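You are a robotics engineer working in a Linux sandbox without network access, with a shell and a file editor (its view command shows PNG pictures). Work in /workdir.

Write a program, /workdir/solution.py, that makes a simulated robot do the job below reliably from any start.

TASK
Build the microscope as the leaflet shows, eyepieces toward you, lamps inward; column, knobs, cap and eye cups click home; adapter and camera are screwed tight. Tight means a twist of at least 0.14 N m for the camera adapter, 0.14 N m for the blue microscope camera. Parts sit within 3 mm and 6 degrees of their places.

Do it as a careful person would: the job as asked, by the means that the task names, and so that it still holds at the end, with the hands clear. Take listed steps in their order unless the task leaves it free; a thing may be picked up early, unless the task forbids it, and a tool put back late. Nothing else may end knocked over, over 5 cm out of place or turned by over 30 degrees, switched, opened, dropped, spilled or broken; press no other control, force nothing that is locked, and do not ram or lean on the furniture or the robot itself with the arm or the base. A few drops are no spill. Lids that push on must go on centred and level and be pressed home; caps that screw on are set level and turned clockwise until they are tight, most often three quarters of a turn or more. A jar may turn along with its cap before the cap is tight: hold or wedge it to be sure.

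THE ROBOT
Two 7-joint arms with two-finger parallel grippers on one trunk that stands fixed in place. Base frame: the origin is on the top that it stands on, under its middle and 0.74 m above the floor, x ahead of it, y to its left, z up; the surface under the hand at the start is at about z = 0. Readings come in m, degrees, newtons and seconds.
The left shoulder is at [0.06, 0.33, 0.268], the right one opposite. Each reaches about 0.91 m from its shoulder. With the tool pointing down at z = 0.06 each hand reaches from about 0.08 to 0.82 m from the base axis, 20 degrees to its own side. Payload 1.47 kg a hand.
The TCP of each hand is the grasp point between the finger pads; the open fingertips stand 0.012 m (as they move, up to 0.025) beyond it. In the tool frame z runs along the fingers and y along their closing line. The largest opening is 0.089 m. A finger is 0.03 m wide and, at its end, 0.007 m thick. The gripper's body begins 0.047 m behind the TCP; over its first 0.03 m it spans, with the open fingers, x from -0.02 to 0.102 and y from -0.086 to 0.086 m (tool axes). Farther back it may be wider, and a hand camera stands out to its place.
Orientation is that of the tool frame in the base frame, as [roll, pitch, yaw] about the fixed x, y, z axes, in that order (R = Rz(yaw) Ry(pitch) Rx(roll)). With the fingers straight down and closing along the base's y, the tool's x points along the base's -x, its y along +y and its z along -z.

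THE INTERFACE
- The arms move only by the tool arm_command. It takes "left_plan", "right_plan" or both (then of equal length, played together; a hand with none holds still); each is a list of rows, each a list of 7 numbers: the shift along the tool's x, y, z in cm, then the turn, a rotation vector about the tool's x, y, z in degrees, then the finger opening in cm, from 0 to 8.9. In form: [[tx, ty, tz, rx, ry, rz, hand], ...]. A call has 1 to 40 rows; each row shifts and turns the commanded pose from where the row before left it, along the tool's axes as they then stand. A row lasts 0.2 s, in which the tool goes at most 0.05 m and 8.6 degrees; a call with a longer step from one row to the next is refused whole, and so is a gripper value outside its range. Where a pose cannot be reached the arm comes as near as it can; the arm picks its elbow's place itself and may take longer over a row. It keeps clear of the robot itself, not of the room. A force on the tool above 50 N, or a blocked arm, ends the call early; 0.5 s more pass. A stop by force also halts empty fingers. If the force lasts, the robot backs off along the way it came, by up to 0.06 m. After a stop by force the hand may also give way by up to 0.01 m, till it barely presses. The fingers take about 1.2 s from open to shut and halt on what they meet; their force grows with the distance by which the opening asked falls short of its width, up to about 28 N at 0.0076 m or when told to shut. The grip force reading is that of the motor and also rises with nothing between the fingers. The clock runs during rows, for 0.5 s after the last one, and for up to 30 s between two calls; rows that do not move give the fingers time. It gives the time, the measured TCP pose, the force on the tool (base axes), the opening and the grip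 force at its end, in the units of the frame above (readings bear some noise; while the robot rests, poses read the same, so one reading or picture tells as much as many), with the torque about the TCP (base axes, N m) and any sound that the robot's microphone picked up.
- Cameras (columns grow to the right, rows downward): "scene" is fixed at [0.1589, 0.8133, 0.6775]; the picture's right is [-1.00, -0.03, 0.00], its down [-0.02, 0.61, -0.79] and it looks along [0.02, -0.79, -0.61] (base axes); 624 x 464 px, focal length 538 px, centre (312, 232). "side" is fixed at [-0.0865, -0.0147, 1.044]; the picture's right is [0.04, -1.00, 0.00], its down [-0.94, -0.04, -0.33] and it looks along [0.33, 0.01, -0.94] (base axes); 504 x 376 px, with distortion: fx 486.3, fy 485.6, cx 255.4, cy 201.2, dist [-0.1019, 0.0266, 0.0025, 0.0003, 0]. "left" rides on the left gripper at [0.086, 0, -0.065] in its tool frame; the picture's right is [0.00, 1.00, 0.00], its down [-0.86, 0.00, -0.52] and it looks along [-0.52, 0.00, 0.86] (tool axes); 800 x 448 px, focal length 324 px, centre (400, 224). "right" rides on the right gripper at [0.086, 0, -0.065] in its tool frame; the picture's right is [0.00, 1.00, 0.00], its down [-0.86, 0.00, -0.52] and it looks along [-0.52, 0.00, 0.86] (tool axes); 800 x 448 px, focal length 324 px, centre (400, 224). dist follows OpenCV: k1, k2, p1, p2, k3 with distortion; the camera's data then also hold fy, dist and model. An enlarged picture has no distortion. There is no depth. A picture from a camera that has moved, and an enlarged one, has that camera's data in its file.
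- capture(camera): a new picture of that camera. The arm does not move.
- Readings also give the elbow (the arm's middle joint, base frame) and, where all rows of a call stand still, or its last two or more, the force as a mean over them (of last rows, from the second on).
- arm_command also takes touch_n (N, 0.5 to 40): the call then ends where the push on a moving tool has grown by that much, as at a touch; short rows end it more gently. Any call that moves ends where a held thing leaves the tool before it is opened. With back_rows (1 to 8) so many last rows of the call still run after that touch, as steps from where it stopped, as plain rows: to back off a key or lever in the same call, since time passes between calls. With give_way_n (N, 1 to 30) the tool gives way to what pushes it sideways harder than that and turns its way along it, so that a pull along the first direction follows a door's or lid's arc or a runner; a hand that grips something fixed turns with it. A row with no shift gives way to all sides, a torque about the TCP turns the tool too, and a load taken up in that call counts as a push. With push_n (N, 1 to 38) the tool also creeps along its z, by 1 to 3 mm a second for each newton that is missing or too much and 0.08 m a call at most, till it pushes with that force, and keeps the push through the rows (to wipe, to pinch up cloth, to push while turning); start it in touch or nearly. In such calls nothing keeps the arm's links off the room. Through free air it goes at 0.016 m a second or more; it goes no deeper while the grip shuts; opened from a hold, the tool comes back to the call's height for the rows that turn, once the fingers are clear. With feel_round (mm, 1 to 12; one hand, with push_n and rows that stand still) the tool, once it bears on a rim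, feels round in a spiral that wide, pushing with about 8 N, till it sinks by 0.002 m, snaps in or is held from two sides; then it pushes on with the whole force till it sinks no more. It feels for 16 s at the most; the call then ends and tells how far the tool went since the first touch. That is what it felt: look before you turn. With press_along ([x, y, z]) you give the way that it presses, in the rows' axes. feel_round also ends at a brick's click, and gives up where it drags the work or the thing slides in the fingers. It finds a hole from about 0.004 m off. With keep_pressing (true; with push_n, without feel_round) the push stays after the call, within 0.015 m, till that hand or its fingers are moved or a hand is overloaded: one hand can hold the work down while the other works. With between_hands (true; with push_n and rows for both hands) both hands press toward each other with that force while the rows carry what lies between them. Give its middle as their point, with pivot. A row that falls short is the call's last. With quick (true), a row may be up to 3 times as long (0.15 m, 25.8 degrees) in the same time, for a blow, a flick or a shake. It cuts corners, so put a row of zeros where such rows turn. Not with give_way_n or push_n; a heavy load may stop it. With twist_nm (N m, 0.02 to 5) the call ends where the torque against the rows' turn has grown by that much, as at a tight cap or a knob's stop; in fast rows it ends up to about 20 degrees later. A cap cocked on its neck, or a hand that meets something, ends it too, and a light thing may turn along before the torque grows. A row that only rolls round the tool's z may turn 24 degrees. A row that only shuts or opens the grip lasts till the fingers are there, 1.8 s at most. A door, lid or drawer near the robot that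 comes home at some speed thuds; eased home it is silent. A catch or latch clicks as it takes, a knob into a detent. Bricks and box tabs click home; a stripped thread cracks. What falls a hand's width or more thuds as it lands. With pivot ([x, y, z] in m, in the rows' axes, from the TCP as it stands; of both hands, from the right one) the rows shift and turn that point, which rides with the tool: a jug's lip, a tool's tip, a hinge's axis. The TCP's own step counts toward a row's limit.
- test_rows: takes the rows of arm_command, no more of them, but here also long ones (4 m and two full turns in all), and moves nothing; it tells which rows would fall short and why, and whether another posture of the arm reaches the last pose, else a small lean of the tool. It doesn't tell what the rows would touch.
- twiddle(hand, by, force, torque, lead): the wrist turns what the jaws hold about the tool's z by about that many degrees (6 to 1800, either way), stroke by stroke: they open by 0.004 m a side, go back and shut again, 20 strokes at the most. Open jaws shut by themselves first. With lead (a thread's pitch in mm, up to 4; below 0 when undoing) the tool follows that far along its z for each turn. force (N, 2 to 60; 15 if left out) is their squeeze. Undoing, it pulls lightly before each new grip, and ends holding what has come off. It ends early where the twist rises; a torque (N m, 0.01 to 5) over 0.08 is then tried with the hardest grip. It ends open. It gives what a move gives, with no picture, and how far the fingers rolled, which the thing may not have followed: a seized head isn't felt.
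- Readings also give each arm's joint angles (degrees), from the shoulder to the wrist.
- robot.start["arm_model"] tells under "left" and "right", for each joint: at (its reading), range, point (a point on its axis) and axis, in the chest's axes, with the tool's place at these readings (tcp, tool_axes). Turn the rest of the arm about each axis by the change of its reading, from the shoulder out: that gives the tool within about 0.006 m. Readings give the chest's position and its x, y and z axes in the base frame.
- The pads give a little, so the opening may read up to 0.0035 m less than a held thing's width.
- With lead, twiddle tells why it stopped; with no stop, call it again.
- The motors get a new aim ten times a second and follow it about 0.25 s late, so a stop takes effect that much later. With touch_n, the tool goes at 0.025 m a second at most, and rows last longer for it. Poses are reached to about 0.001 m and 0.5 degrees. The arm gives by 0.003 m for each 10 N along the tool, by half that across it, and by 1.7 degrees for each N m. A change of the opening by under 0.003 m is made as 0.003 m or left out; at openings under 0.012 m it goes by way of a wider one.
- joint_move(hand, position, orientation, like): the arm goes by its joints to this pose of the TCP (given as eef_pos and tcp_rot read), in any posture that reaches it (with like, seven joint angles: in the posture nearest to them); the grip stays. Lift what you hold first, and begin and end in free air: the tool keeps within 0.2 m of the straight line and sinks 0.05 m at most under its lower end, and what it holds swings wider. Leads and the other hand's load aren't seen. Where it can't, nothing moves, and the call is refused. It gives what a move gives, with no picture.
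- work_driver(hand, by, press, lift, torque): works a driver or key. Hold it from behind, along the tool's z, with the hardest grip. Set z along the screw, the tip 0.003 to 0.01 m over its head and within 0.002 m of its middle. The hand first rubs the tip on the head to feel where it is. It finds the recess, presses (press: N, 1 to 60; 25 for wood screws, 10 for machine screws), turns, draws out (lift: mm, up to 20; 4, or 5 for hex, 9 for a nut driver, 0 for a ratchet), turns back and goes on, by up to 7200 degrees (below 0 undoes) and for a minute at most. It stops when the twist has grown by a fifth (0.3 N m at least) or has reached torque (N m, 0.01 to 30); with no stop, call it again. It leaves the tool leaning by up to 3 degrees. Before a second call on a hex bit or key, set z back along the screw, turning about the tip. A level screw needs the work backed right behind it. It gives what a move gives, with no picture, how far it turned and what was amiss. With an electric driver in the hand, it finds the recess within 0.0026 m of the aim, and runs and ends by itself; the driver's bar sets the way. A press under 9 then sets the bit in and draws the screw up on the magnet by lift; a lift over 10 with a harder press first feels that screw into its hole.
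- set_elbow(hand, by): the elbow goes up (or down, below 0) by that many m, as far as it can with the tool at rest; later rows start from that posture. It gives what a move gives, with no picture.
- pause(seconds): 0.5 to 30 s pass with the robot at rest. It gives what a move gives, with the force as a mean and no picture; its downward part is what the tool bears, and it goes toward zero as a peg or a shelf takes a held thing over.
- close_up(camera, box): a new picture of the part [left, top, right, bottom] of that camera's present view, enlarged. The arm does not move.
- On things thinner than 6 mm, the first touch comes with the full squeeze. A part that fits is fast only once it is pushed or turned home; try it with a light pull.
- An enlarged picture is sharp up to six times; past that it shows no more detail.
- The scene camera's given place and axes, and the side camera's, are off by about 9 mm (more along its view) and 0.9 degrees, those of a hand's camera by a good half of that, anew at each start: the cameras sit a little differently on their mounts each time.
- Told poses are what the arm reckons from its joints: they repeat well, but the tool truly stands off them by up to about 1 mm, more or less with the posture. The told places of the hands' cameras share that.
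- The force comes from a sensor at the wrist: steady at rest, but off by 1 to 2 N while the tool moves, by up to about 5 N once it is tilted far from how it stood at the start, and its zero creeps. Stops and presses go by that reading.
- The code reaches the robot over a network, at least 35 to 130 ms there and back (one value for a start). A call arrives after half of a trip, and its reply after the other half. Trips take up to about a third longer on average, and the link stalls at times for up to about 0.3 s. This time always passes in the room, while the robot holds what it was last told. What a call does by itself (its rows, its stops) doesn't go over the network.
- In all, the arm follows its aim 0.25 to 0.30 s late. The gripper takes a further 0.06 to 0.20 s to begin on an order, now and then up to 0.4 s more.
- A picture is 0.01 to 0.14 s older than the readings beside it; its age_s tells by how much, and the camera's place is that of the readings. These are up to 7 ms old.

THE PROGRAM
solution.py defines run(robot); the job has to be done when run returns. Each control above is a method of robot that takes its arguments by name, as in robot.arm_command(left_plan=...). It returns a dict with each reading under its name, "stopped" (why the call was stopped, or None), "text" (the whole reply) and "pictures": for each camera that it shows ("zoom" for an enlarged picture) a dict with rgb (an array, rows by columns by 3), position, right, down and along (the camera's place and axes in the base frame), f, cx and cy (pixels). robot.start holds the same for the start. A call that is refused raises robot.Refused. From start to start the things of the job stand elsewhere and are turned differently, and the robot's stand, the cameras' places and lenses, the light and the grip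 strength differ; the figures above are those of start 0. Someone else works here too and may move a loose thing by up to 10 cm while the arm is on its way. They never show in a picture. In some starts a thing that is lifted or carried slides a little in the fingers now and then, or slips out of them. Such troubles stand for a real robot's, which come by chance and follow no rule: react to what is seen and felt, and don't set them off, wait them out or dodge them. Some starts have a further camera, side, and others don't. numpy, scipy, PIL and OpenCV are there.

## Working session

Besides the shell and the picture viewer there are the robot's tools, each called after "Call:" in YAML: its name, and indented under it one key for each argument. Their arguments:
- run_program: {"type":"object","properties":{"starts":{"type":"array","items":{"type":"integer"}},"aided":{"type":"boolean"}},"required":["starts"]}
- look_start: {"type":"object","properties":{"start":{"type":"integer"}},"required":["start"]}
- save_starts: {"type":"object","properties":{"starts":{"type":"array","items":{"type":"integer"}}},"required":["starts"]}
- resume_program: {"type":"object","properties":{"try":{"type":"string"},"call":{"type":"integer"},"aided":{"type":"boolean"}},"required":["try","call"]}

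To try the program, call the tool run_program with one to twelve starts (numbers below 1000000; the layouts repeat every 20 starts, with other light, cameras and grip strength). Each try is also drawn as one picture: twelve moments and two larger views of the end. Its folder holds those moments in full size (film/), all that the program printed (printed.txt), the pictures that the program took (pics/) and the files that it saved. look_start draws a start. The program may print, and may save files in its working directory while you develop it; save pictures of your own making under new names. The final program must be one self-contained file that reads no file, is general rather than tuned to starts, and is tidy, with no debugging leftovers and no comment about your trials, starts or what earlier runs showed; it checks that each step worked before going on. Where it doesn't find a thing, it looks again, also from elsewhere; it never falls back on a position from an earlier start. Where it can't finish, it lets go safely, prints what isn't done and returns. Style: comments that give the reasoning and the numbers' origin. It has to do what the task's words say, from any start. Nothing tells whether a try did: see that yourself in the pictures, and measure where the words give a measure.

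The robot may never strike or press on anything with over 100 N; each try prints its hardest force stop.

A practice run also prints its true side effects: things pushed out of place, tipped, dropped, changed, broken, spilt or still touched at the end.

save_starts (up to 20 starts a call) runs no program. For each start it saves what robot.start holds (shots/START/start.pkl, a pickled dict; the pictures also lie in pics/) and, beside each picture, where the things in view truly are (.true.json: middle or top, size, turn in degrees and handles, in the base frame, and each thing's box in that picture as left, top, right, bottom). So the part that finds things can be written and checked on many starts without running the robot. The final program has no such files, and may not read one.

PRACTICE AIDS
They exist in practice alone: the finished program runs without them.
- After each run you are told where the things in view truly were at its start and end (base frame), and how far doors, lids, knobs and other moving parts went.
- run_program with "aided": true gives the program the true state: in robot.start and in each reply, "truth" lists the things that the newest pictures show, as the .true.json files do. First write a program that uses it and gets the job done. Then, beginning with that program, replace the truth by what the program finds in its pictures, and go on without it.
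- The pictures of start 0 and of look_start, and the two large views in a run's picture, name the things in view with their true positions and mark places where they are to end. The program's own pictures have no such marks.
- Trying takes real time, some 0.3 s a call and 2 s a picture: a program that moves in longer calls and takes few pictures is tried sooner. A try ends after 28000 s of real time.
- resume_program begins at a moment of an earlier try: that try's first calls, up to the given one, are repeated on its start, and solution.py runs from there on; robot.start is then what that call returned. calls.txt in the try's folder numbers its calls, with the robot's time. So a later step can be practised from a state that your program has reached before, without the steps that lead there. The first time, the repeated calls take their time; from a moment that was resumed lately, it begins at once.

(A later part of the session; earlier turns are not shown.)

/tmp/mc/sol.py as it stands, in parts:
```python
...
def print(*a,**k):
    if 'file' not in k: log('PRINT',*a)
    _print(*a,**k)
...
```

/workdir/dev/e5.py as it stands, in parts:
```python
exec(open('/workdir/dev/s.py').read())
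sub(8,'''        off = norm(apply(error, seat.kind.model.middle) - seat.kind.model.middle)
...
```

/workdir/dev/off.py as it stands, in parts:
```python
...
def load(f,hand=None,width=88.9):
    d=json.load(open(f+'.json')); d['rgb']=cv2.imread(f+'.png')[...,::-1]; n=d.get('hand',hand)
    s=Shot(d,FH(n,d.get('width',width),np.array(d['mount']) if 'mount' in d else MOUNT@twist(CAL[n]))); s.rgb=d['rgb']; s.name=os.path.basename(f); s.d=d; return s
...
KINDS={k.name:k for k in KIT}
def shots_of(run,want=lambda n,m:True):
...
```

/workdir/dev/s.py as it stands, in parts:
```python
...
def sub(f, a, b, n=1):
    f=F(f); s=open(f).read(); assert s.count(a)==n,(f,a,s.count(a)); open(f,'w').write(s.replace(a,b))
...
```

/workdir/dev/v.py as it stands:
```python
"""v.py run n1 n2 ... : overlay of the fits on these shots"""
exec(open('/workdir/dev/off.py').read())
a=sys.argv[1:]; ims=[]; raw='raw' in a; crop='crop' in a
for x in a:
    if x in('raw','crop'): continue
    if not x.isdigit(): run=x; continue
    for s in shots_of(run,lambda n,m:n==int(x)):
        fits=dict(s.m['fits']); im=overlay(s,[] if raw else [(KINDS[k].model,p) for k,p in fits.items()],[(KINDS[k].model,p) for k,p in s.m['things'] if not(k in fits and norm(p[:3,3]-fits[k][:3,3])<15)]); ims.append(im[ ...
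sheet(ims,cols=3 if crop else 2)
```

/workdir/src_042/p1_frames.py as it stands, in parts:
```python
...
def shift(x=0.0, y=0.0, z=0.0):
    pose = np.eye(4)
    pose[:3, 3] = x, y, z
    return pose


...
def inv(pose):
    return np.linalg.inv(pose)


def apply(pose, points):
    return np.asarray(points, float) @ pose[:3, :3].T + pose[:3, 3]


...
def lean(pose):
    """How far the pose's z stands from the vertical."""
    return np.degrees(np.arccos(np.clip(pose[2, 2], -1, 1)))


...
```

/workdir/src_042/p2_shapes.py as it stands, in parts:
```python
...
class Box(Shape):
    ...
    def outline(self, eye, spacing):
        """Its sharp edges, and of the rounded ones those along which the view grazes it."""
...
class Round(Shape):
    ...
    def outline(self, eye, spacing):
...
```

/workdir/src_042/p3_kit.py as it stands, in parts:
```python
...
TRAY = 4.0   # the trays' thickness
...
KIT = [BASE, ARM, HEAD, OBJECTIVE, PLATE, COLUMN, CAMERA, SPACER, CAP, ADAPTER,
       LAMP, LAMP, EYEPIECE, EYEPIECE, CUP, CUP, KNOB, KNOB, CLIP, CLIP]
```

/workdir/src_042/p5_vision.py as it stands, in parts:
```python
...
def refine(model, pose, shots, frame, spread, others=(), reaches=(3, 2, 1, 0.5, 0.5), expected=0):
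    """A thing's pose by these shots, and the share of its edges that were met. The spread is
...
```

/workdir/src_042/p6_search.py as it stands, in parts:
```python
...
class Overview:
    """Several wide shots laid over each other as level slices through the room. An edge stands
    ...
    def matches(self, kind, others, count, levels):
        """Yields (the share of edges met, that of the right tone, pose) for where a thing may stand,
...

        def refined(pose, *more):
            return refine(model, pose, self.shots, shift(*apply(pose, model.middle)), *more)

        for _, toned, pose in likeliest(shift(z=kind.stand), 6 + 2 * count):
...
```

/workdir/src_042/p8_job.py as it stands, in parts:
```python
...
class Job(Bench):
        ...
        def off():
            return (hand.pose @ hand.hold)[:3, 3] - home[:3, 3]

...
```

```bash
cd /workdir; for s in 3 5; do echo "#### $s"; awk '$1>=44' runs/042_start$s/log.txt | grep -E "=====|FIND|RESULT|CHOSE|PRINT" | awk '/=====/{f=1} f' | cut -c1-220 | uniq | head -70; done; cat dev/mc.py | head -60
```

```text
#### 3
44 ===== spot lamp real 219
44 CHOSE right lean 0/0 w 20 yaw 90 to 90 0.2s
65 FIND spot lamp [array([ 238.4, -186.3,   14.2,   75.7,   59.5,   57.4])] [(0.62, 0.78, 91), (0.47, 0.63, 87), (0.43, 0.67, 95), (0.4, 0.71, 113)]
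65 PRINT spot lamp there's no room to take it or to set it in
65 PRINT RESULT spot lamp False tries 8 calls 9
65 ===== focus knob real 351
65 CHOSE right lean 0/0 w 34 yaw 89 to 89 0.1s
85 FIND focus knob [array([123.3, -41.3,  18.7,  -9.6,  86.3,   8.3])] [(0.68, 0.69, 87), (0.67, 0.67, 91), (0.62, 0.69, 88), (0.68, 0.59, 89)]
85 CHOSE left lean 0/0 w 0 yaw 0 to 0 0.2s
96 CHOSE left lean 0/0 w 0 yaw -0 to -0 0.3s
103 CHOSE left lean 0/0 w 0 yaw -0 to -0 0.7s
110 CHOSE left lean 0/0 w 0 yaw -0 to -0 0.9s
117 PRINT focus knob it can't be stood up
117 CHOSE left lean 0/0 w 0 yaw 0 to 0 1.0s
124 CHOSE left lean 62/15 w 34 yaw -130 to -91 1.5s
124 CHOSE left lean 4/4 w 34 yaw 11 to -124 0.6s
127 PRINT focus knob it isn't where it was seen
137 FIND focus knob [array([147.5, -83.6,  18.6,  99.2,  44.5, -92.8])] [(0.68, 0.57, 92), (0.67, 0.52, 88), (0.66, 0.5, 94), (0.54, 0.4, 85)]
137 CHOSE left lean 0/0 w 0 yaw -0 to -0 0.9s
148 CHOSE left lean 0/0 w 0 yaw -0 to -0 0.7s
155 CHOSE left lean 0/0 w 0 yaw 0 to 0 1.2s
162 CHOSE left lean 0/0 w 0 yaw 0 to 0 1.1s
169 PRINT focus knob it can't be stood up
169 CHOSE left lean 0/0 w 0 yaw 0 to 0 1.1s
172 PRINT focus knob it isn't where it was seen
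182 FIND focus knob [array([147.9, -94.5,  18.8,  11.7,  85.5, -12. ])] [(0.67, 0.53, 86), (0.67, 0.51, 94), (0.35, 0.73, 118), (0.5, 0.51, 78)]
182 CHOSE left lean 0/0 w 0 yaw -0 to -0 1.1s
193 CHOSE left lean 0/0 w 0 yaw -0 to -0 1.2s
200 CHOSE left lean 0/0 w 0 yaw 0 to 0 1.2s
203 PRINT focus knob it isn't where it was seen
213 FIND focus knob [array([147.4, -77.8,  18.5,  29.6,  83.1, -27.8])] [(0.66, 0.62, 87), (0.65, 0.55, 88), (0.66, 0.55, 93), (0.66, 0.53, 89)]
213 CHOSE left lean 0/0 w 0 yaw -0 to -0 0.8s
224 CHOSE left lean 0/0 w 0 yaw 0 to 0 0.4s
231 CHOSE left lean 0/0 w 0 yaw 0 to 0 1.3s
238 CHOSE left lean 67/15 w 34 yaw -31 to -91 1.9s
238 CHOSE left lean 4/4 w 34 yaw -172 to -172 0.5s
260 PRINT focus knob it can't be stood up
260 CHOSE left lean 67/15 w 34 yaw -31 to -91 1.2s
266 PRINT focus knob the hand met something on its way down
267 CHOSE left lean 0/0 w 0 yaw 90 to 90 2.4s
276 CHOSE left lean 0/0 w 0 yaw 90 to 90 1.1s
285 CHOSE left lean 0/0 w 0 yaw 120 to 120 0.6s
292 CHOSE left lean 0/0 w 0 yaw 120 to 120 1.0s
299 PRINT focus knob it can't be stood up
299 PRINT RESULT focus knob False tries 8 calls 222
#### 5
44 ===== focus knob real 216
44 CHOSE left lean 0/0 w 34 yaw 89 to 89 0.2s
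65 FIND focus knob [array([ 213.3, -103.8,   21. ,   -0. ,   -0. ,  -65.2])] [(0.66, 0.67, 0), (0.58, 0.68, 23), (0.54, 0.69, 23), (0.59, 0.55, 0)]
65 PRINT focus knob there's no room to take it or to set it in
65 PRINT RESULT focus knob False tries 8 calls 10
65 ===== spot lamp real 335
65 CHOSE right lean 0/0 w 20 yaw 91 to 91 0.2s
85 FIND spot lamp [array([ 233.9, -235.8,   10.4,   29.4,  -65.7,   41.2])] [(0.64, 0.78, 70), (0.65, 0.74, 70), (0.61, 0.77, 75), (0.52, 0.72, 71)]
85 PRINT spot lamp there's no room to take it or to set it in
85 PRINT RESULT spot lamp False tries 8 calls 7
85 ===== eye cup real 494
85 PRINT setup eye cup there's no room to take it or to set it in
85 ===== stage clip real 494
85 CHOSE left lean 24/24 w 13 yaw 30 to 30 3.8s
106 FIND stage clip [array([232.8, 515.5,   6. ,   0. ,  -0. , -93.5])] [(0.62, 0.72, 0), (0.55, 0.81, 0), (0.54, 0.91, 82), (0.54, 0.84, 171)]
106 CHOSE left lean 16/16 w 13 yaw 56 to 56 4.9s
111 PRINT stage clip it isn't where it was seen
122 FIND stage clip [array([234.4, 513.2,   6. ,  -0. ,  -0. , -92.7])] [(0.64, 0.76, 0), (0.6, 0.86, 0), (0.6, 0.87, 0), (0.6, 0.79, 58)]
122 CHOSE left lean 16/16 w 13 yaw 57 to 57 4.6s
127 PRINT stage clip it isn't where it was seen
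138 FIND stage clip [array([234.4, 512.6,   6. ,   0. ,  -0. , -92.9])] [(0.66, 0.72, 0), (0.61, 0.78, 56), (0.53, 0.85, 172), (0.52, 0.9, 0)]
138 CHOSE left lean 16/16 w 13 yaw 57 to 57 7.3s
146 PRINT stage clip the fingers closed to 0 mm instead of 13
157 FIND stage clip [array([450.6, 569.5,  -1.2,  21.3,  -0. , -84.7])] [(0.59, 0.84, 19), (0.58, 0.8, 0), (0.53, 0.91, 80), (0.53, 0.89, 42)]
157 CHOSE left lean 17/30 w 13 yaw 76 to 15 13.1s
161 PRINT stage clip it isn't where it was seen
170 FIND stage clip [array([351.8, 645.1,   6. ,  -0. ,  -0. ,   0.2])] [(0.77, 0.91, 0), (0.55, 0.91, 0), (0.53, 0.84, 0), (0.53, 0.91, 0)]
170 CHOSE left lean 0/0 w 13 yaw 0 to 0 0.3s
178 PRINT stage clip the fingers closed to 0 mm instead of 13
186 FIND stage clip [array([ 319.2,  638.1,   35.5, -126.4,   15. ,  -93.7])] [(0.58, 0.75, 0), (0.48, 0.88, 104), (0.47, 0.91, 0), (0.45, 0.83, 36)]
186 CHOSE left lean 30/75 w 13 yaw 10 to -120 1.5s
189 PRINT stage clip it isn't where it was seen
197 FIND stage clip [array([395.1, 570.6,   6. ,   0. ,   0. , -88.8])] [(0.52, 0.91, 0), (0.5, 0.91, 0), (0.47, 0.91, 0), (0.43, 0.79, 0)]
197 CHOSE left lean 0/0 w 13 yaw -59 to -59 0.4s
203 PRINT stage clip it isn't where it was seen
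212 FIND stage clip [array([448.1, 648.1,  -0.3,  16.5,  -9.6,  93.1])] [(0.58, 0.91, 17), (0.58, 0.89, 17), (0.54, 0.78, 0), (0.49, 0.82, 27)]
212 CHOSE left lean 9/15 w 13 yaw 138 to 45 1.4s
215 PRINT stage clip it isn't where it was seen
216 PRINT RESULT stage clip False tries 8 calls 118
216 ===== column cap real 1116
216 CHOSE left lean 0/0 w 28 yaw -91 to -91 0.4s
236 FIND column cap [array([ 338.3,  263.5,   18.1,   -4.6, -179.2,   -2.9])] [(0.67, 0.78, 178), (0.6, 0.82, 13), (0.6, 0.82, 0), (0.56, 0.8, 5)]
236 CHOSE left lean 0/0 w 0 yaw 60 to 60 0.8s
244 CHOSE left lean 30/60 w 28 yaw 90 to -90 1.1s
244 CHOSE left lean 30/60 w 28 yaw 135 to -90 0.9s
244 CHOSE left lean 30/60 w 28 yaw 180 to -90 0.8s
244 CHOSE left lean 0/0 w 0 yaw -30 to -30 1.9s
252 CHOSE left lean 0/0 w 0 yaw -0 to -0 0.9s
259 CHOSE left lean 0/0 w 0 yaw -90 to -90 0.4s
263 PRINT column cap the left hand fell 5 mm short
264 CHOSE left lean 0/0 w 0 yaw 60 to 60 0.8s
268 PRINT column cap the left hand fell 4 mm short
269 CHOSE left lean 0/0 w 0 yaw -60 to -60 1.8s
273 PRINT column cap the left hand fell 3 mm short
274 CHOSE left lean 0/0 w 0 yaw -60 to -60 2.2s
278 PRINT column cap the left hand fell 3 mm short
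279 CHOSE left lean 0/0 w 0 yaw 30 to 30 1.4s
286 CHOSE left lean 0/0 w 0 yaw -30 to -30 2.3s
293 CHOSE left lean 0/0 w 0 yaw 0 to 0 1.0s
300 CHOSE left lean 0/0 w 0 yaw -0 to -0 0.9s
304 PRINT column cap the left hand fell 2 mm short
305 CHOSE left lean 0/0 w 0 yaw -90 to -90 1.0s
308 PRINT column cap it isn't where it was seen
316 FIND column cap [array([ 371.9,  240.9,   17.2,   -4.2, -177.8,  -20.3])] [(0.63, 0.8, 167), (0.6, 0.83, 19), (0.58, 0.83, 0), (0.55, 0.71, 131)]
316 CHOSE left lean 30/60 w 28 yaw 90 to -90 0.4s
316 CHOSE left lean 30/60 w 28 yaw 135 to -90 0.3s
316 CHOSE left lean 30/60 w 28 yaw 180 to -90 0.4s
316 PRINT column cap there's no room to take it or to set it in
316 CHOSE left lean 30/60 w 28 yaw 90 to -90 0.4s
316 CHOSE left lean 30/60 w 28 yaw 135 to -90 0.3s
"""mc.py seed n [step...] : does the planner find a way to stand a dropped part up?"""
import sys,os,pickle,time,glob
src=open('/workdir/dev/mock.py').read()
ARGS=sys.argv[1:]; sys.argv=[0,'0']
exec(src[:src.index('run(rob)')].replace('/workdir/solution.py','/tmp/mc/sol.py'))
from scipy.optimize import minimize
log=lambda *a:None
Job.choose=_choose
rng=np.random.default_rng(int(ARGS[0]))
def stable(kind):
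    skin=kind.model.skin(3); c=kind.model.middle.copy()
    if kind is CLIP: c=np.array([-1.,0,15])
    if kind is KNOB: c=np.array([8.,0,0])
    if kind is ARM: c=np.array([-40.,0,26])
    if kind is HEAD: c=np.array([-3.,0,48])
    d=rng.normal(size=3)+np.array([0,0,-.5]); d/=norm(d)
    h=lambda d:((skin-c)@d).max()
    for s in [.1]*150+[.02]*150:
        e=d+s*rng.normal(size=3); e/=norm(e)
        if h(e)<h(d): d=e
    T=np.eye(4); T[:3,:3]=Rotation.align_vectors([[0,0,-1]],[d])[0].as_matrix()
    if kind in(PLATE,SPACER,COLUMN) and T[2,2]<-.5: T=T@turn(x=180)
    if kind.repeat==0 or kind is KNOB: T=min((T@(turn(x=a) if kind is KNOB else turn(z=a)) for a in range(360)),key=lambda T:abs(T[2,1]))
    T=turn(z=rng.uniform(0,360))@T@shift(*-c); return shift(z=-apply(T,skin)[:,2].min())@T
def scene(i):
    global st
    st=int(rng.choice([0,1,3,8])); D.job=J=Job(rob); J.sweep=lambda *a:[]; J.calibrate=lambda *a:0; J.survey()
    for seat in STEPS[:i+1]:
        part=[t for t in J.things if t.kind is seat.kind and t.parent is None][0]
        if seat is STEPS[i]: break
        part.pose=J.seated(seat); part.seat=seat; part.parent=J.built[seat.on]; J.built[seat.name]=part
    a,b=apply(part.laid,part.kind.model.middle)[:2],J.home(seat)[:2,3]; skin=part.kind.model.skin(5); part.pose=None
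    while 1:
        xy=a+rng.uniform(0,.9)*(b-a)+rng.normal(size=2)*30; on=170<xy[0]<400 and 5<xy[1]<175
        P=shift(*xy,24.2 if on else 4)@stable(part.kind)
        if clearance(apply(P,skin),J.bodies())>0.1: break
    if rng.random()<.4 and not on:
        w=turn(z=rng.uniform(0,360))[:3,0]
        for _ in range(40):
            if clearance(apply(shift(*w)@P,skin),J.bodies())<.3: break
            P=shift(*w)@P
    part.pose=part.kind.righted(P); return J,part,on
if __name__=='__main__':
  steps=[int(x) for x in ARGS[2:]] or [0,1,3,4,5,6,8,9,11,12,13,14,15,17]
  for i in steps:
    out=[]; t=time.time()
    for k in range(int(ARGS[1])):
        J,part,on=scene(i); moves=[]
        def pick(hand,p,g): moves.append('%s%d'%(hand.name[0],180-lean(p.pose@g.tool)))
        def put_back(hand): part.pose=part.kind.righted(part.source); moves.append('>%d '%lean(part.pose))
        J.pick,J.put_back=pick,put_back
        def shove(p,_s=J.shove):
            J.come_over=lambda *a:True; J.touch_down=lambda *a:0; Hand.move=lambda *a,**k:0; Hand.withdraw=lambda *a:0; _s(p); moves.append('S ')
        J.shove=shove; l=lean(part.pose); p0=apply(part.pose,part.kind.model.middle)
        try: J.take(STEPS[i]); ok=True
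        except Failure as e: ok=False
        out.append(('' if ok else 'FAIL(%d,%d)'%tuple(p0[:2]))+'%d%s:'%(l,'b'*int(on))+''.join(moves))
    _print(STEPS[i].name,' | '.join(out),'%.0fs'%(time.time()-t),flush=True)
```

```bash
cd /workdir; python3 - <<'E'
import pickle
for s in (0,3,5):
    M=pickle.load(open(f'runs/042_start{s}/meta.pkl','rb')); print(s,[(n) for n in M if n>44])
E
python3 dev/v.py 042_start0 61 204 042_start4 63 raw 042_start3 62 042_start5 62 80 2>&1 | tail -3
```

```text
0 [47, 49, 59, 61, 63, 66, 68, 77, 79, 81, 84, 86, 92, 106, 108, 111, 115, 128, 130, 140, 142, 144, 148, 150, 156, 169, 171, 174, 177, 189, 191, 202, 204, 206]
3 [48, 50, 61, 63, 65, 69, 71, 81, 83, 85, 92, 99, 106, 113, 120, 127, 133, 135, 137, 144, 151, 158, 165, 172, 178, 180, 182, 189, 196, 203, 209, 211, 213, 220, 227, 234, 242, 244, 251, 264, 266, 272, 281, 288, 295]
5 [47, 49, 61, 63, 65, 70, 72, 81, 83, 85, 90, 92, 102, 104, 106, 109, 111, 116, 119, 122, 125, 127, 132, 135, 138, 141, 143, 151, 154, 157, 161, 166, 168, 170, 173, 175, 182, 184, 186, 189, 193, 195, 197, 201, 203, 208, 210, 212, 215, 220, 222, 232, 234, 236, 240, 248, 255, 262, 267, 272, 277, 282, 289, 296, 303, 308, 312, 314, 316, 319, 321, 330, 332, 334, 337, 344, 348, 351, 354, 356, 358, 360, 362, 366, 368, 370, 372, 374, 376, 378, 381, 388, 392, 394, 396, 399, 403, 405, 407, 410, 414, 416, 418, 421, 426, 428, 430, 433]
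```

```bash
cd /workdir; python3 dev/v.py raw 042_start0 61 204 042_start4 63 042_start3 63 83 042_start5 63 83 234 2>&1 | tail -3
```

```text
(no output)
```

View /workdir/pics/a.png

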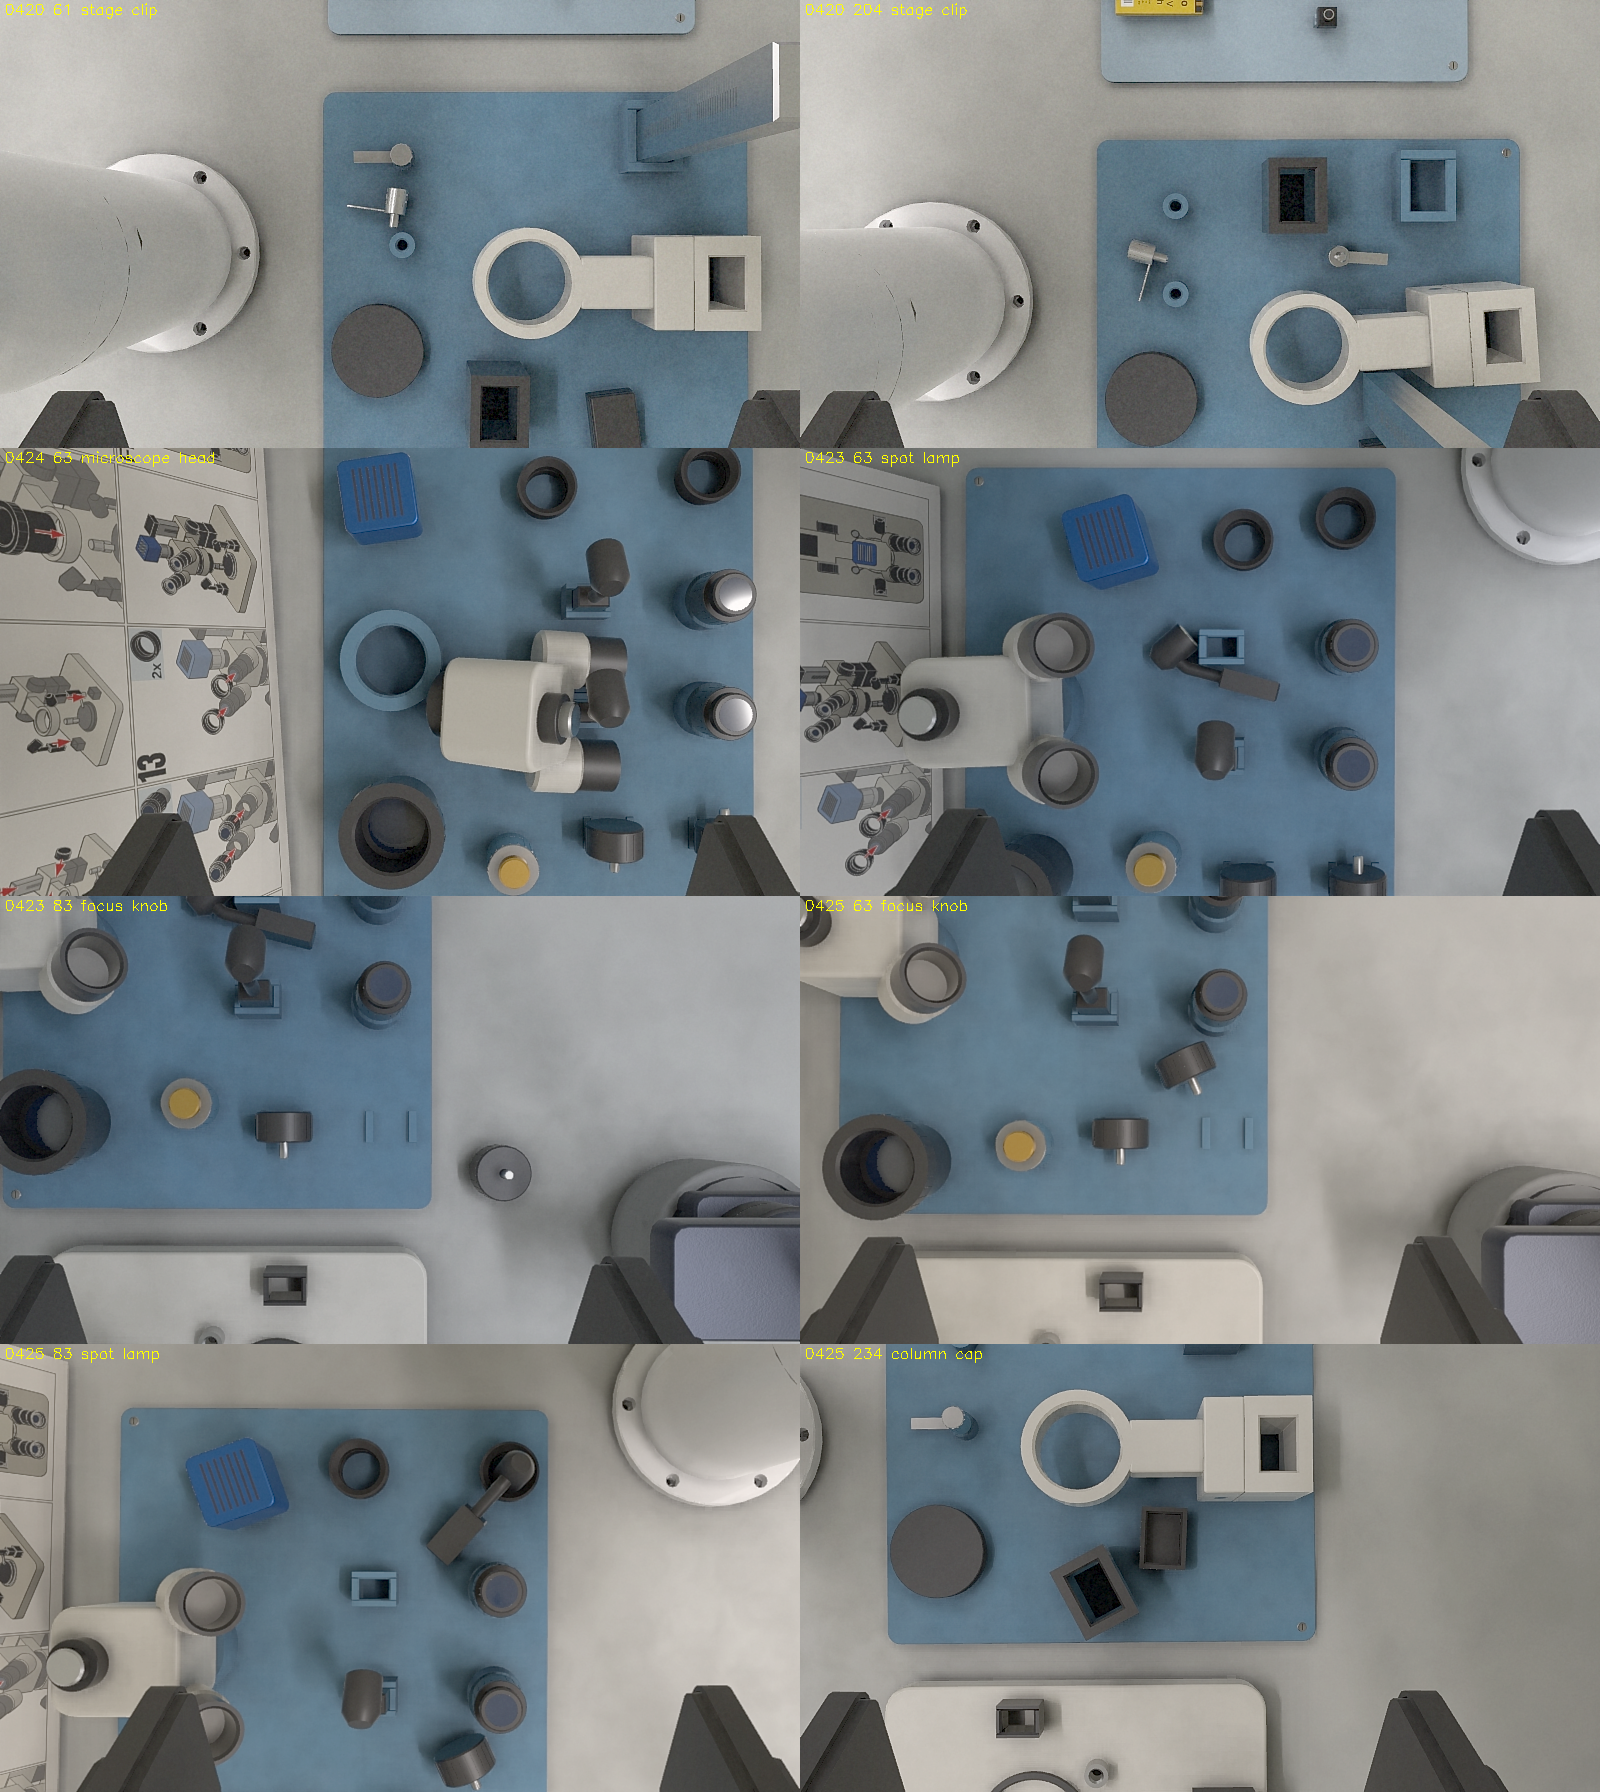

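```bash
cd /workdir; awk '$1>=217' runs/042_start4/log.txt | cut -c1-230 | head -70; cat dev/mock.py | head -70
```

```text
217    r 3  t755 p [ 323.  -150.   184.6] y60 F [ 0.5 -0.4 -0.4] M [0.06, 0.08, -0.02] w0.0    
217 PRINT RESULT microscope head False tries 8 calls 160
217 ===== camera adapter real 1730
217 CHOSE right lean 0/0 w 30 yaw 0 to 0 0.2s
218    r 1  t757 p [ 323.  -150.5  184.4] y60 F [ 0.3 -0.5  0.1] M [0.07, 0.04, -0.02] w44.4    
219    r swing  t760 p [316.  -56.1 102.7] y0 F [ 0.8 -0.5 -0.2] M [0.07, 0.12, -0.01] w44.4 q [ 43  -6   4 146   1  40  46]  
220 SEE camera adapter [220] True met [0.98] moved [-0.5 -0.   0.2 -0.  -0.  -0. ] at [316.2 -55.3   4.2  -0.   -0.    0.1]
221    r 16 {'touch_n': 6} t764 p [317.4 -54.2  41.2] y0 F [ 0.9 -0.5  0. ] M [0.08, 0.12, -0.02] w44.4    ['TOUCH']
222 SEE camera adapter [222] True met [0.98] moved [-0.1  0.2  0.3 -0.   0.  -0. ] at [316.1 -55.2   4.5  -0.   -0.    0.1]
222 SEE camera adapter [220, 222] True met [0.96] moved [ 0.4 -0.1  0.3 -0.  -0.   0. ] at [316.5 -55.3   4.8  -0.   -0.    0.1]
222 PRINT setup camera adapter the hand met something on its way down
222 ===== microscope camera real 1738
222 CHOSE right lean 0/0 w 42 yaw 9 to 9 0.5s
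223    r 5  t766 p [315.9 -56.5 103. ] y0 F [ 0.7  0.1 -0.3] M [-0.01, 0.1, -0.02] w44.4    
224    r 1  t767 p [315.9 -56.5 102.9] y0 F [ 0.6 -0.3 -0.2] M [0.04, 0.09, -0.02] w56.4    
225    r swing  t770 p [ 394.4 -274.9  112.4] y8 F [ 0.4 -0.5 -0.2] M [0.06, 0.07, -0.03] w56.4 q [ -9 -15  18 153   7  42  -5]  
226 SEE microscope camera [226] True met [0.99] moved [ 0.7  0.1  2.2 -0.  -0.  -0.3] at [ 395.5 -273.3    6.2   -0.     0.     8.4]
227    r 16 {'touch_n': 6} t774 p [ 395.1 -273.    44.4] y8 F [ 0.7 -0.5  0. ] M [0.07, 0.1, -0.02] w56.4    
228 SEE microscope camera [228] True met [0.99] moved [-0.1  0.1  0.  -0.   0.  -0.2] at [ 395.4 -273.2    6.2   -0.     0.     8.1]
228 SEE microscope camera [226, 228] True met [1.0] moved [ 0.1 -0.   0.1 -0.  -0.   0.1] at [ 395.5 -273.2    6.3   -0.     0.     8.2]
229    r 1  t776 p [ 395.2 -273.    44.6] y8 F [ 0.5 -0.3  0.1] M [0.02, 0.08, -0.02] w42.0    
230    r 4 {'touch_n': 25} t778 p [ 394.8 -273.    51.6] y8 F [ 0.8 -0.1 -0.9] M [0.01, 0.11, -0.03] w42.0    
231    r 5  t779 p [ 395.6 -273.4  122. ] y8 F [ 1.  -0.3 -1. ] M [0.04, 0.15, -0.02] w42.0    
232    r 5  t781 p [ 397.5 -261.3  121.9] y9 F [ 1.2 -0.2 -1.3] M [0.02, 0.18, -0.03] w42.0    
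233    r 1  t782 p [ 397.4 -261.3  121.9] y9 F [ 0.9 -0.4 -0.1] M [0.05, 0.13, -0.04] w55.9    
234    r 3  t784 p [ 397.4 -261.3  121.9] y9 F [ 1.  -0.3 -0.1] M [0.03, 0.15, -0.03] w55.9    
235    r 1  t785 p [ 397.4 -261.3  121.9] y9 F [ 1.2 -0.3 -0.2] M [0.04, 0.18, -0.04] w88.8    
236    r swing  t789 p [ 399.5 -260.8  280.2] y-90 F [1.5 0.1 0. ] M [-0.03, 0.19, -0.14] w88.8 q [  7 -17  20 127 -22  83 121]  
238    r swing  t790 p [ 357.1 -221.4  280.4] y-90 F [ 0.9 -0.5  0.3] M [0.08, 0.11, -0.1] w88.8 q [ 16 -19  20 128 -19  88 127]  
240    r swing  t792 p [ 400.  -152.1  279.9] y-90 F [ 1.1 -0.4 -0.1] M [0.03, 0.13, -0.11] w88.8 q [ 39  -3   3 113 -22  92 136]  
241 FIND microscope camera [array([ 326.1, -199.4,   26. ,   90.2,   51.2,  -88.8])] [(0.7, 0.75, 90), (0.47, 0.69, 89), (0.53, 0.6, 31), (0.48, 0.65, 10)]
241 CHOSE right lean 30/60 w 42 yaw -118 to 90 2.1s
241 CHOSE right lean 13/13 w 42 yaw 151 to 151 0.8s
242    r 1  t807 p [ 399.8 -152.   279.6] y-90 F [ 1.1 -0.3 -0.2] M [0.02, 0.13, -0.11] w55.9    
243    r swing  t813 p [ 459.2 -187.1  320.4] y35 F [ 1.3 -0.3 -0.5] M [0.02, 0.2, -0.07] w55.9 q [ 28   3  -5  97  -6  96 -12]  ['LIKE [ 12.   3.  12.  97.  -6.  96. -11.]']
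244    r swing  t817 p [ 317.6 -220.   146.2] y151 F [ 1.  -0.4  0.1] M [0.06, 0.14, -0.02] w55.9 q [  -2  -25   19  153   19   62 -147]  
245    r 4  t818 p [ 317.4 -218.3  105.8] y152 F [ 0.8 -0.2  0. ] M [0.03, 0.11, -0.01] w55.9    
246 SEE microscope camera [246] True met [0.93] moved [ 0.5  0.5  1.4  1.1  1.2 -1.3] at [ 326.6 -199.    27.4   91.1   52.   -90.6]
247    r 16 {'touch_n': 6} t822 p [ 319.6 -218.9   38.1] y150 F [ 2.9 -1.9  1.7] M [0.18, 0.16, -0.13] w55.9    
248 SEE microscope camera [248] True met [0.93] moved [ 0.6 -0.2 -0.7  0.3  0.9 -0.2] at [ 327.2 -199.2   26.8   90.9   52.6  -91.4]
248 SEE microscope camera [246, 248] True met [0.93] moved [-0.3  0.1  0.2 -0.3 -0.5  0. ] at [ 326.9 -199.1   27.    91.    52.1  -91. ]
249    r 3  t824 p [ 319.1 -219.    37.1] y150 F [ 2.4 -2.3  3.5] M [0.27, 0.1, -0.13] w55.9    
250    r 1  t826 p [ 317.2 -218.6   36. ] y150 F [ 0.9 -0.8 -0.1] M [0.13, 0.16, -0.02] w41.5    
251    r 4 {'touch_n': 25} t828 p [ 317.6 -218.6   44.1] y150 F [ 0.9 -0.3 -1. ] M [0.05, 0.13, -0.02] w41.5    
252    r 7  t830 p [ 317.5 -219.3  164.1] y150 F [ 1.  -0.3 -1.4] M [0.05, 0.15, -0.01] w41.5    
253    r swing  t831 p [ 395.9 -275.4   74.9] y151 F [ 1.  -0.4 -1.6] M [0.06, 0.15, -0.02] w41.5 q [   5   -1    1  145    9   47 -152]  
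254 HOLD 254 [0.92] moved [ 0.3 -0.3  0.1  0.  -0.1 -0. ]
255    r 10 {'touch_n': 6} t834 p [ 395.8 -274.2   45.7] y151 F [ 1.5 -0.1 -1. ] M [0.01, 0.21, 0.0] w41.5    
255    in  off [-11.2   0.1   0.2]
260 CREEP [-0.3 -0.1  0. ] -> [-0.1 -0.6  0. ] 0.0 p [ 396.  -274.7   36.6] F [ 1.1 -0.5 -1.5]
261    r 11 {'touch_n': 8} t843 p [ 396.2 -274.8   36.4] y151 F [ 0.5 -0.6  0.2] M [0.08, 0.16, 0.0] w41.5    ['TOUCH']
261    out off [-1.9  0.4  0.5]
262    r 1  t845 p [ 396.1 -274.7   36.4] y151 F [ 0.8 -0.5 -0.4] M [0.07, 0.13, -0.02] w53.5    
263    r 5  t846 p [ 396.2 -274.7  106.2] y151 F [ 1.  -0.3 -0.3] M [0.04, 0.15, -0.02] w53.5    
263 CHOSE right lean 30/60 w 42 yaw -118 to 90 1.3s
264    r 1  t850 p [ 396.3 -274.6  106.1] y151 F [ 1.  -0.2 -0.6] M [0.04, 0.16, -0.01] w56.4    
265    r swing  t856 p [ 389.4 -282.4  104.4] y-118 F [0.7 0.2 0.2] M [-0.04, 0.1, 0.02] w56.4 q [-18 -21  17 164  62  36  66]  
266 SEE microscope camera [266] True met [0.99] moved [-0.1 -1.7  1.7  1.3  1.3  0.7] at [ 404.7 -256.9   27.    89.9   53.5  -89.2]
267    r 16 {'touch_n': 6} t860 p [ 390.2 -283.4   36.1] y-119 F [0.7 0.2 0.5] M [-0.06, 0.1, 0.02] w56.4    
268 SEE microscope camera [268] True met [1.0] moved [ 0.3 -0.  -0.9  0.3  0.1 -0.4] at [ 405.  -256.9   26.2   90.3   53.6  -89.5]
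268 SEE microscope camera [266, 268] True met [0.87] moved [ 0.5  0.1  0.   0.  -0.  -0.6] at [ 405.5 -256.8   26.2   90.7   53.3  -89.8]
269    r 3  t861 p [ 391.  -282.8   34.4] y-119 F [0.7 0.  0.8] M [-0.05, 0.11, 0.03] w56.4    
270    r 1  t863 p [ 390.9 -282.8   34.4] y-119 F [0.7 0.1 0.8] M [-0.05, 0.1, 0.02] w42.0    
271    r 4 {'touch_n': 25} t865 p [ 391.1 -283.6   42.7] y-119 F [ 0.7  0.1 -0.3] M [-0.07, 0.11, 0.02] w42.0    
272    r 4  t896 p [ 391.4 -283.2   82.6] y-119 F [ 0.3  0.  -0.6] M [-0.02, 0.05, 0.0] w42.0    
273    r swing  t899 p [ 429.2 -361.6  400.2] y-0 F [ 0.5 -0.5 -1.3] M [0.09, 0.08, -0.02] w42.0 q [ -5 -19   0 108   0  91  -5]  
273 PRINT microscope camera no free way for the right hand
274    r 3  t906 p [ 429.4 -361.2  400. ] y-0 F [ 0.7 -0.6 -1.2] M [0.1, 0.1, -0.02] w42.0    
275    r swing  t912 p [ 429.4 -361.2  400. ] y-0 F [ 0.4 -0.5 -1.3] M [0.08, 0.06, -0.02] w42.0 q [ -5 -19   0 108   0  91  -5]  
275 PRINT While backing out: no free way for the right hand.
"""kinematic mock: runs the job's motion logic with perfect vision"""
import sys,os,pickle
os.makedirs('/tmp/mock'+sys.argv[1],exist_ok=True); os.chdir('/tmp/mock'+sys.argv[1])
exec(open('/workdir/solution.py').read())
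st=int(sys.argv[1]); start=pickle.load(open(f'/workdir/shots/{st}/start.pkl','rb'))
import json
class R:
    class Refused(Exception): pass
    def __init__(s):
        s.start=start; s.r={k:v for k,v in start.items() if k!='pictures'}; s.T={}
    def H(s,n): return [h for h in D.job.hands if h.name==n][0]
    def set(s,n,T,q):
        s.r[n+'_eef_pos']=(T[:3,3]/1000).tolist(); s.r[n+'_tcp_rot']=Rotation.from_matrix(T[:3,:3]).as_euler('xyz',degrees=True).tolist(); s.r[n+'_joint angles']=q.tolist()
    def out(s,dt,**k): s.r['clock']+=dt; return {**s.r,'stopped':None,'text':'','heard':None,**k}
    def joint_move(s,hand,position,orientation,like):
        T=shift(*(1000*np.array(position))); T[:3,:3]=Rotation.from_euler('xyz',orientation,degrees=True).as_matrix(); s.set(hand,T,np.array(like)); return s.out(3.5)
    def arm_command(s,**a):
        k={}; n=0
        for h in D.job.hands:
            rows=a.get(h.name+'_plan')
            if not rows: continue
            T=h.pose; q=h.joints; n=len(rows); seat=[x for x in STEPS if x.name==D.step]
            for r in rows:
                assert norm(r[:3])<=5 and (norm(r[3:6])<=8.6 or (norm(r[:5])==0 and abs(r[5])<=24)),r
                T2=T@twist(np.r_[np.array(r[:3])*10,r[3:6]])
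                if h.part and seat and a.get('touch_n'):
                    Hm=D.job.home(seat[0]); p=(inv(Hm)@T2@h.hold)[:3,3]
                    if norm(p)<10 and p@seat[0].kind.way<seat[0].kind.drops-.3: k['stopped']='touch'; k['heard']='snap' if seat[0].finish==CLICKS and D.job.unclicked()==0 else None; break
                T=T2; q2=h.chain.solve(T,q)
                if q2 is None: log('MOCK unreachable',q); 
                else: q=q2
            if a.get('twist_nm'): s.tw=getattr(s,'tw',0)+1; k['stopped']='twist' if s.tw%2==0 else None
            s.set(h.name,T,q); w=rows[-1][6]*10
            if w in(0,33) and getattr(s,'gw',0): w=s.gw
            s.r[h.name+'_gripper_width']=w/1000
        return s.out(1+.2*n,**k)
rob=R()
class FS:
    n=0
    def __init__(s,h): s.tool=h.pose
Hand.look=lambda h,points=None: FS(h)
Bench.measure=lambda *a,**k: True
Job.check_hold=lambda *a: 1
Bench.best_fit=lambda s,t,p,*a:(p,1)
_as=Job.astray; SEQ=[(-7,1),(5,0),(0,0)]*9
def fs(self): self.AS=SEQ.pop(0)
Job.find_stand=fs; Job.astray=lambda self:getattr(self,'AS',(0,0))
refine=lambda m,p,*a,**k:(p,1)
_st=Job.steady
def sty(self,h):
    g=getattr(rob,'gw',0); rob.gw=20; _st(self,h); rob.gw=g
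Job.steady=sty
Job.screw=lambda *a: 0
_c2=Job.choose
def ch(self,*a):
    r=_c2(self,*a); rob.gw=r[2].width; return r
Job.choose=ch
_pk=Job.press_knobs
def pk(self): rob.gw=0; self.link.sounds+=['snap']*2; _pk(self)
Job.press_knobs=pk
Hand.bear=lambda *a:0
def survey(J):
    J.sweep(SWEEP); J.base.pose=shift(260,90,24); J.fixtures.append((LEAFLET,shift(460)))
    global fine_mount
    fine_mount=lambda *a:(MOUNT,1,1)
    for h in J.hands[::-1]: J.calibrate(h,[])
    J.fixtures=[b for b in J.fixtures if b is not UNSEEN]
    P={0:[(403.7,314,0),(391,-178,0),(381,-56,0),(199,269,0),(370,402,0),(338,-263,0),(272,239,0),(348,223,7),(315,-82,0),(209,-272,0),(266,-288,0)],
       1:[(403.7,314,0),(391,-178,0),(381,-49,0),(211,249,0),(370,402,0),(362,-266,71),(283,239,15),(364,222,-2),(313,-47,0),(217,-287,0),(297,-283,0)],
       2:[(403.7,314,0),(391,-178,0),(387,-62,0),(221,289,0),(370,402,0),(334,-291,-2),(268,243,-3),(351,241,14),(316,-74,0),(198,-292,0),(269,-292,0)],
```

```bash
cd /workdir; cat dev/s.py; cat > /tmp/e1.py <<'E'
exec(open('/workdir/dev/s.py').read())
# --- search: hidden phantoms
sub(6,'''        def refined(pose, *more):
            return refine(model, pose, self.shots, shift(*apply(pose, model.middle)), *more)
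''','''        def refined(pose, *more):   # a few edges that peep out from behind other things are no match
            in_full = sum(len(shot.outline(model, inv(shot.camera) @ pose)[0]) for shot in self.shots)
            return refine(model, pose, self.shots, shift(*apply(pose, model.middle)), *more, in_full * 0.7 * bool(levels))
''')
E
python3 /tmp/e1.py
cat > dev/t_find.py <<'E'
"""t_find.py run n kind : redo a search on the three shots that end at n"""
exec(open('/workdir/dev/off.py').read())
a=sys.argv[1:]
for run,n,name in zip(a[::3],a[1::3],a[2::3]):
    n=int(n); M=pickle.load(open(f'/workdir/runs/{run}/meta.pkl','rb')); ns=[k for k in M if k<=n][-3:]
    w0=[k for k in M if M[k]['hand']==M[ns[0]]['hand']][2]
    S=shots_of(run,lambda k,m:k in ns or k==w0); white=S[0].white; S=S[1:]
    for s in S: s.white=white
    kind=[k for k in KIT if name in k.name][0]; St=pickle.load(open(f'/workdir/runs/{run}/state_0.pkl','rb'))
    others=[(KINDS[k].model,p) for k,p in S[-1].m['things']]+[(KINDS[k].holder,p) for k,p in St['holders'] if k!=kind.name]
    t=time.time(); m=sorted(Overview(S).matches(kind,others,1,[TRAY]),key=lambda m:-m[0]*min(m[1],.8))
    print(run,n,kind.name,'%.0fs'%(time.time()-t),[(round(float(x[0]),2),round(float(x[1]),2),round(lean(x[2])),*apply(x[2],kind.model.middle).round().astype(int).tolist()) for x in m[:5]],flush=True)
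E
python3 dev/t_find.py 042_start0 63 clip 042_start0 206 clip 042_start5 106 clip 042_start4 65 head & python3 dev/t_find.py 042_start3 65 lamp 042_start5 85 lamp 042_start5 65 knob 042_start5 236 "column cap"; wait
```

```text
import glob
def F(k): return glob.glob(f'/workdir/src/p{k}_*.py')[0] if isinstance(k,int) else k
def sub(f, a, b, n=1):
    f=F(f); s=open(f).read(); assert s.count(a)==n,(f,a,s.count(a)); open(f,'w').write(s.replace(a,b))
def between(f,a,b,new):
    f=F(f); s=open(f).read(); i=s.index(a); j=s.index(b,i) if b else len(s); open(f,'w').write(s[:i]+new+s[j:])
042_start0 63 stage clip 15s [(0.68, 0.71, 88, 199, 359, 11), (0.44, 0.91, 0, 126, 337, 18), (0.42, 0.89, 0, 107, 309, 18), (0.4, 0.91, 77, 123, 327, 14), (0.39, 0.91, 0, 127, 323, 18)]
042_start3 65 spot lamp 25s [(0.62, 0.8, 91, 276, -206, 14), (0.41, 0.79, 102, 278, -202, 24), (0.47, 0.64, 87, 281, -188, 15), (0.43, 0.68, 95, 277, -202, 21), (0.4, 0.73, 0, 449, -186, 45)]
042_start0 206 stage clip 13s [(0.84, 0.76, 0, 328, 357, 18), (0.72, 0.81, 176, 328, 358, 16), (0.71, 0.74, 7, 328, 358, 21), (0.68, 0.72, 84, 194, 349, 10), (0.6, 0.83, 82, 199, 360, 21)]
042_start5 106 stage clip 10s [(0.62, 0.72, 0, 234, 527, 18), (0.54, 0.84, 171, 234, 528, 13), (0.5, 0.89, 0, 234, 523, 18), (0.5, 0.88, 18, 235, 528, 14), (0.48, 0.91, 85, 95, 445, 10)]
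042_start5 85 spot lamp 22s [(0.64, 0.78, 70, 206, -267, 15), (0.65, 0.74, 70, 206, -267, 15), (0.61, 0.77, 75, 209, -263, 32), (0.52, 0.72, 71, 204, -266, 16), (0.46, 0.72, 69, 209, -261, 36)]
042_start5 65 focus knob 10s [(0.66, 0.7, 0, 215, -107, 21), (0.58, 0.71, 23, 215, -108, 21), (0.54, 0.71, 23, 215, -108, 21), (0.34, 0.91, 118, 218, -109, 20), (0.41, 0.62, 84, 216, -112, 14)]
042_start5 236 column cap 8s [(0.67, 0.78, 178, 338, 264, 11), (0.6, 0.83, 13, 338, 263, 12), (0.6, 0.83, 0, 338, 264, 11), (0.56, 0.8, 5, 338, 261, 14), (0.53, 0.83, 71, 338, 264, 20)]
042_start4 65 microscope head 58s [(0.24, 0.68, 33, 503, -220, 53), (0.24, 0.67, 117, 492, -222, 70), (0.25, 0.6, 29, 491, -255, 62), (0.21, 0.69, 179, 485, -227, 54), (0.23, 0.63, 29, 510, -233, 63)]
```

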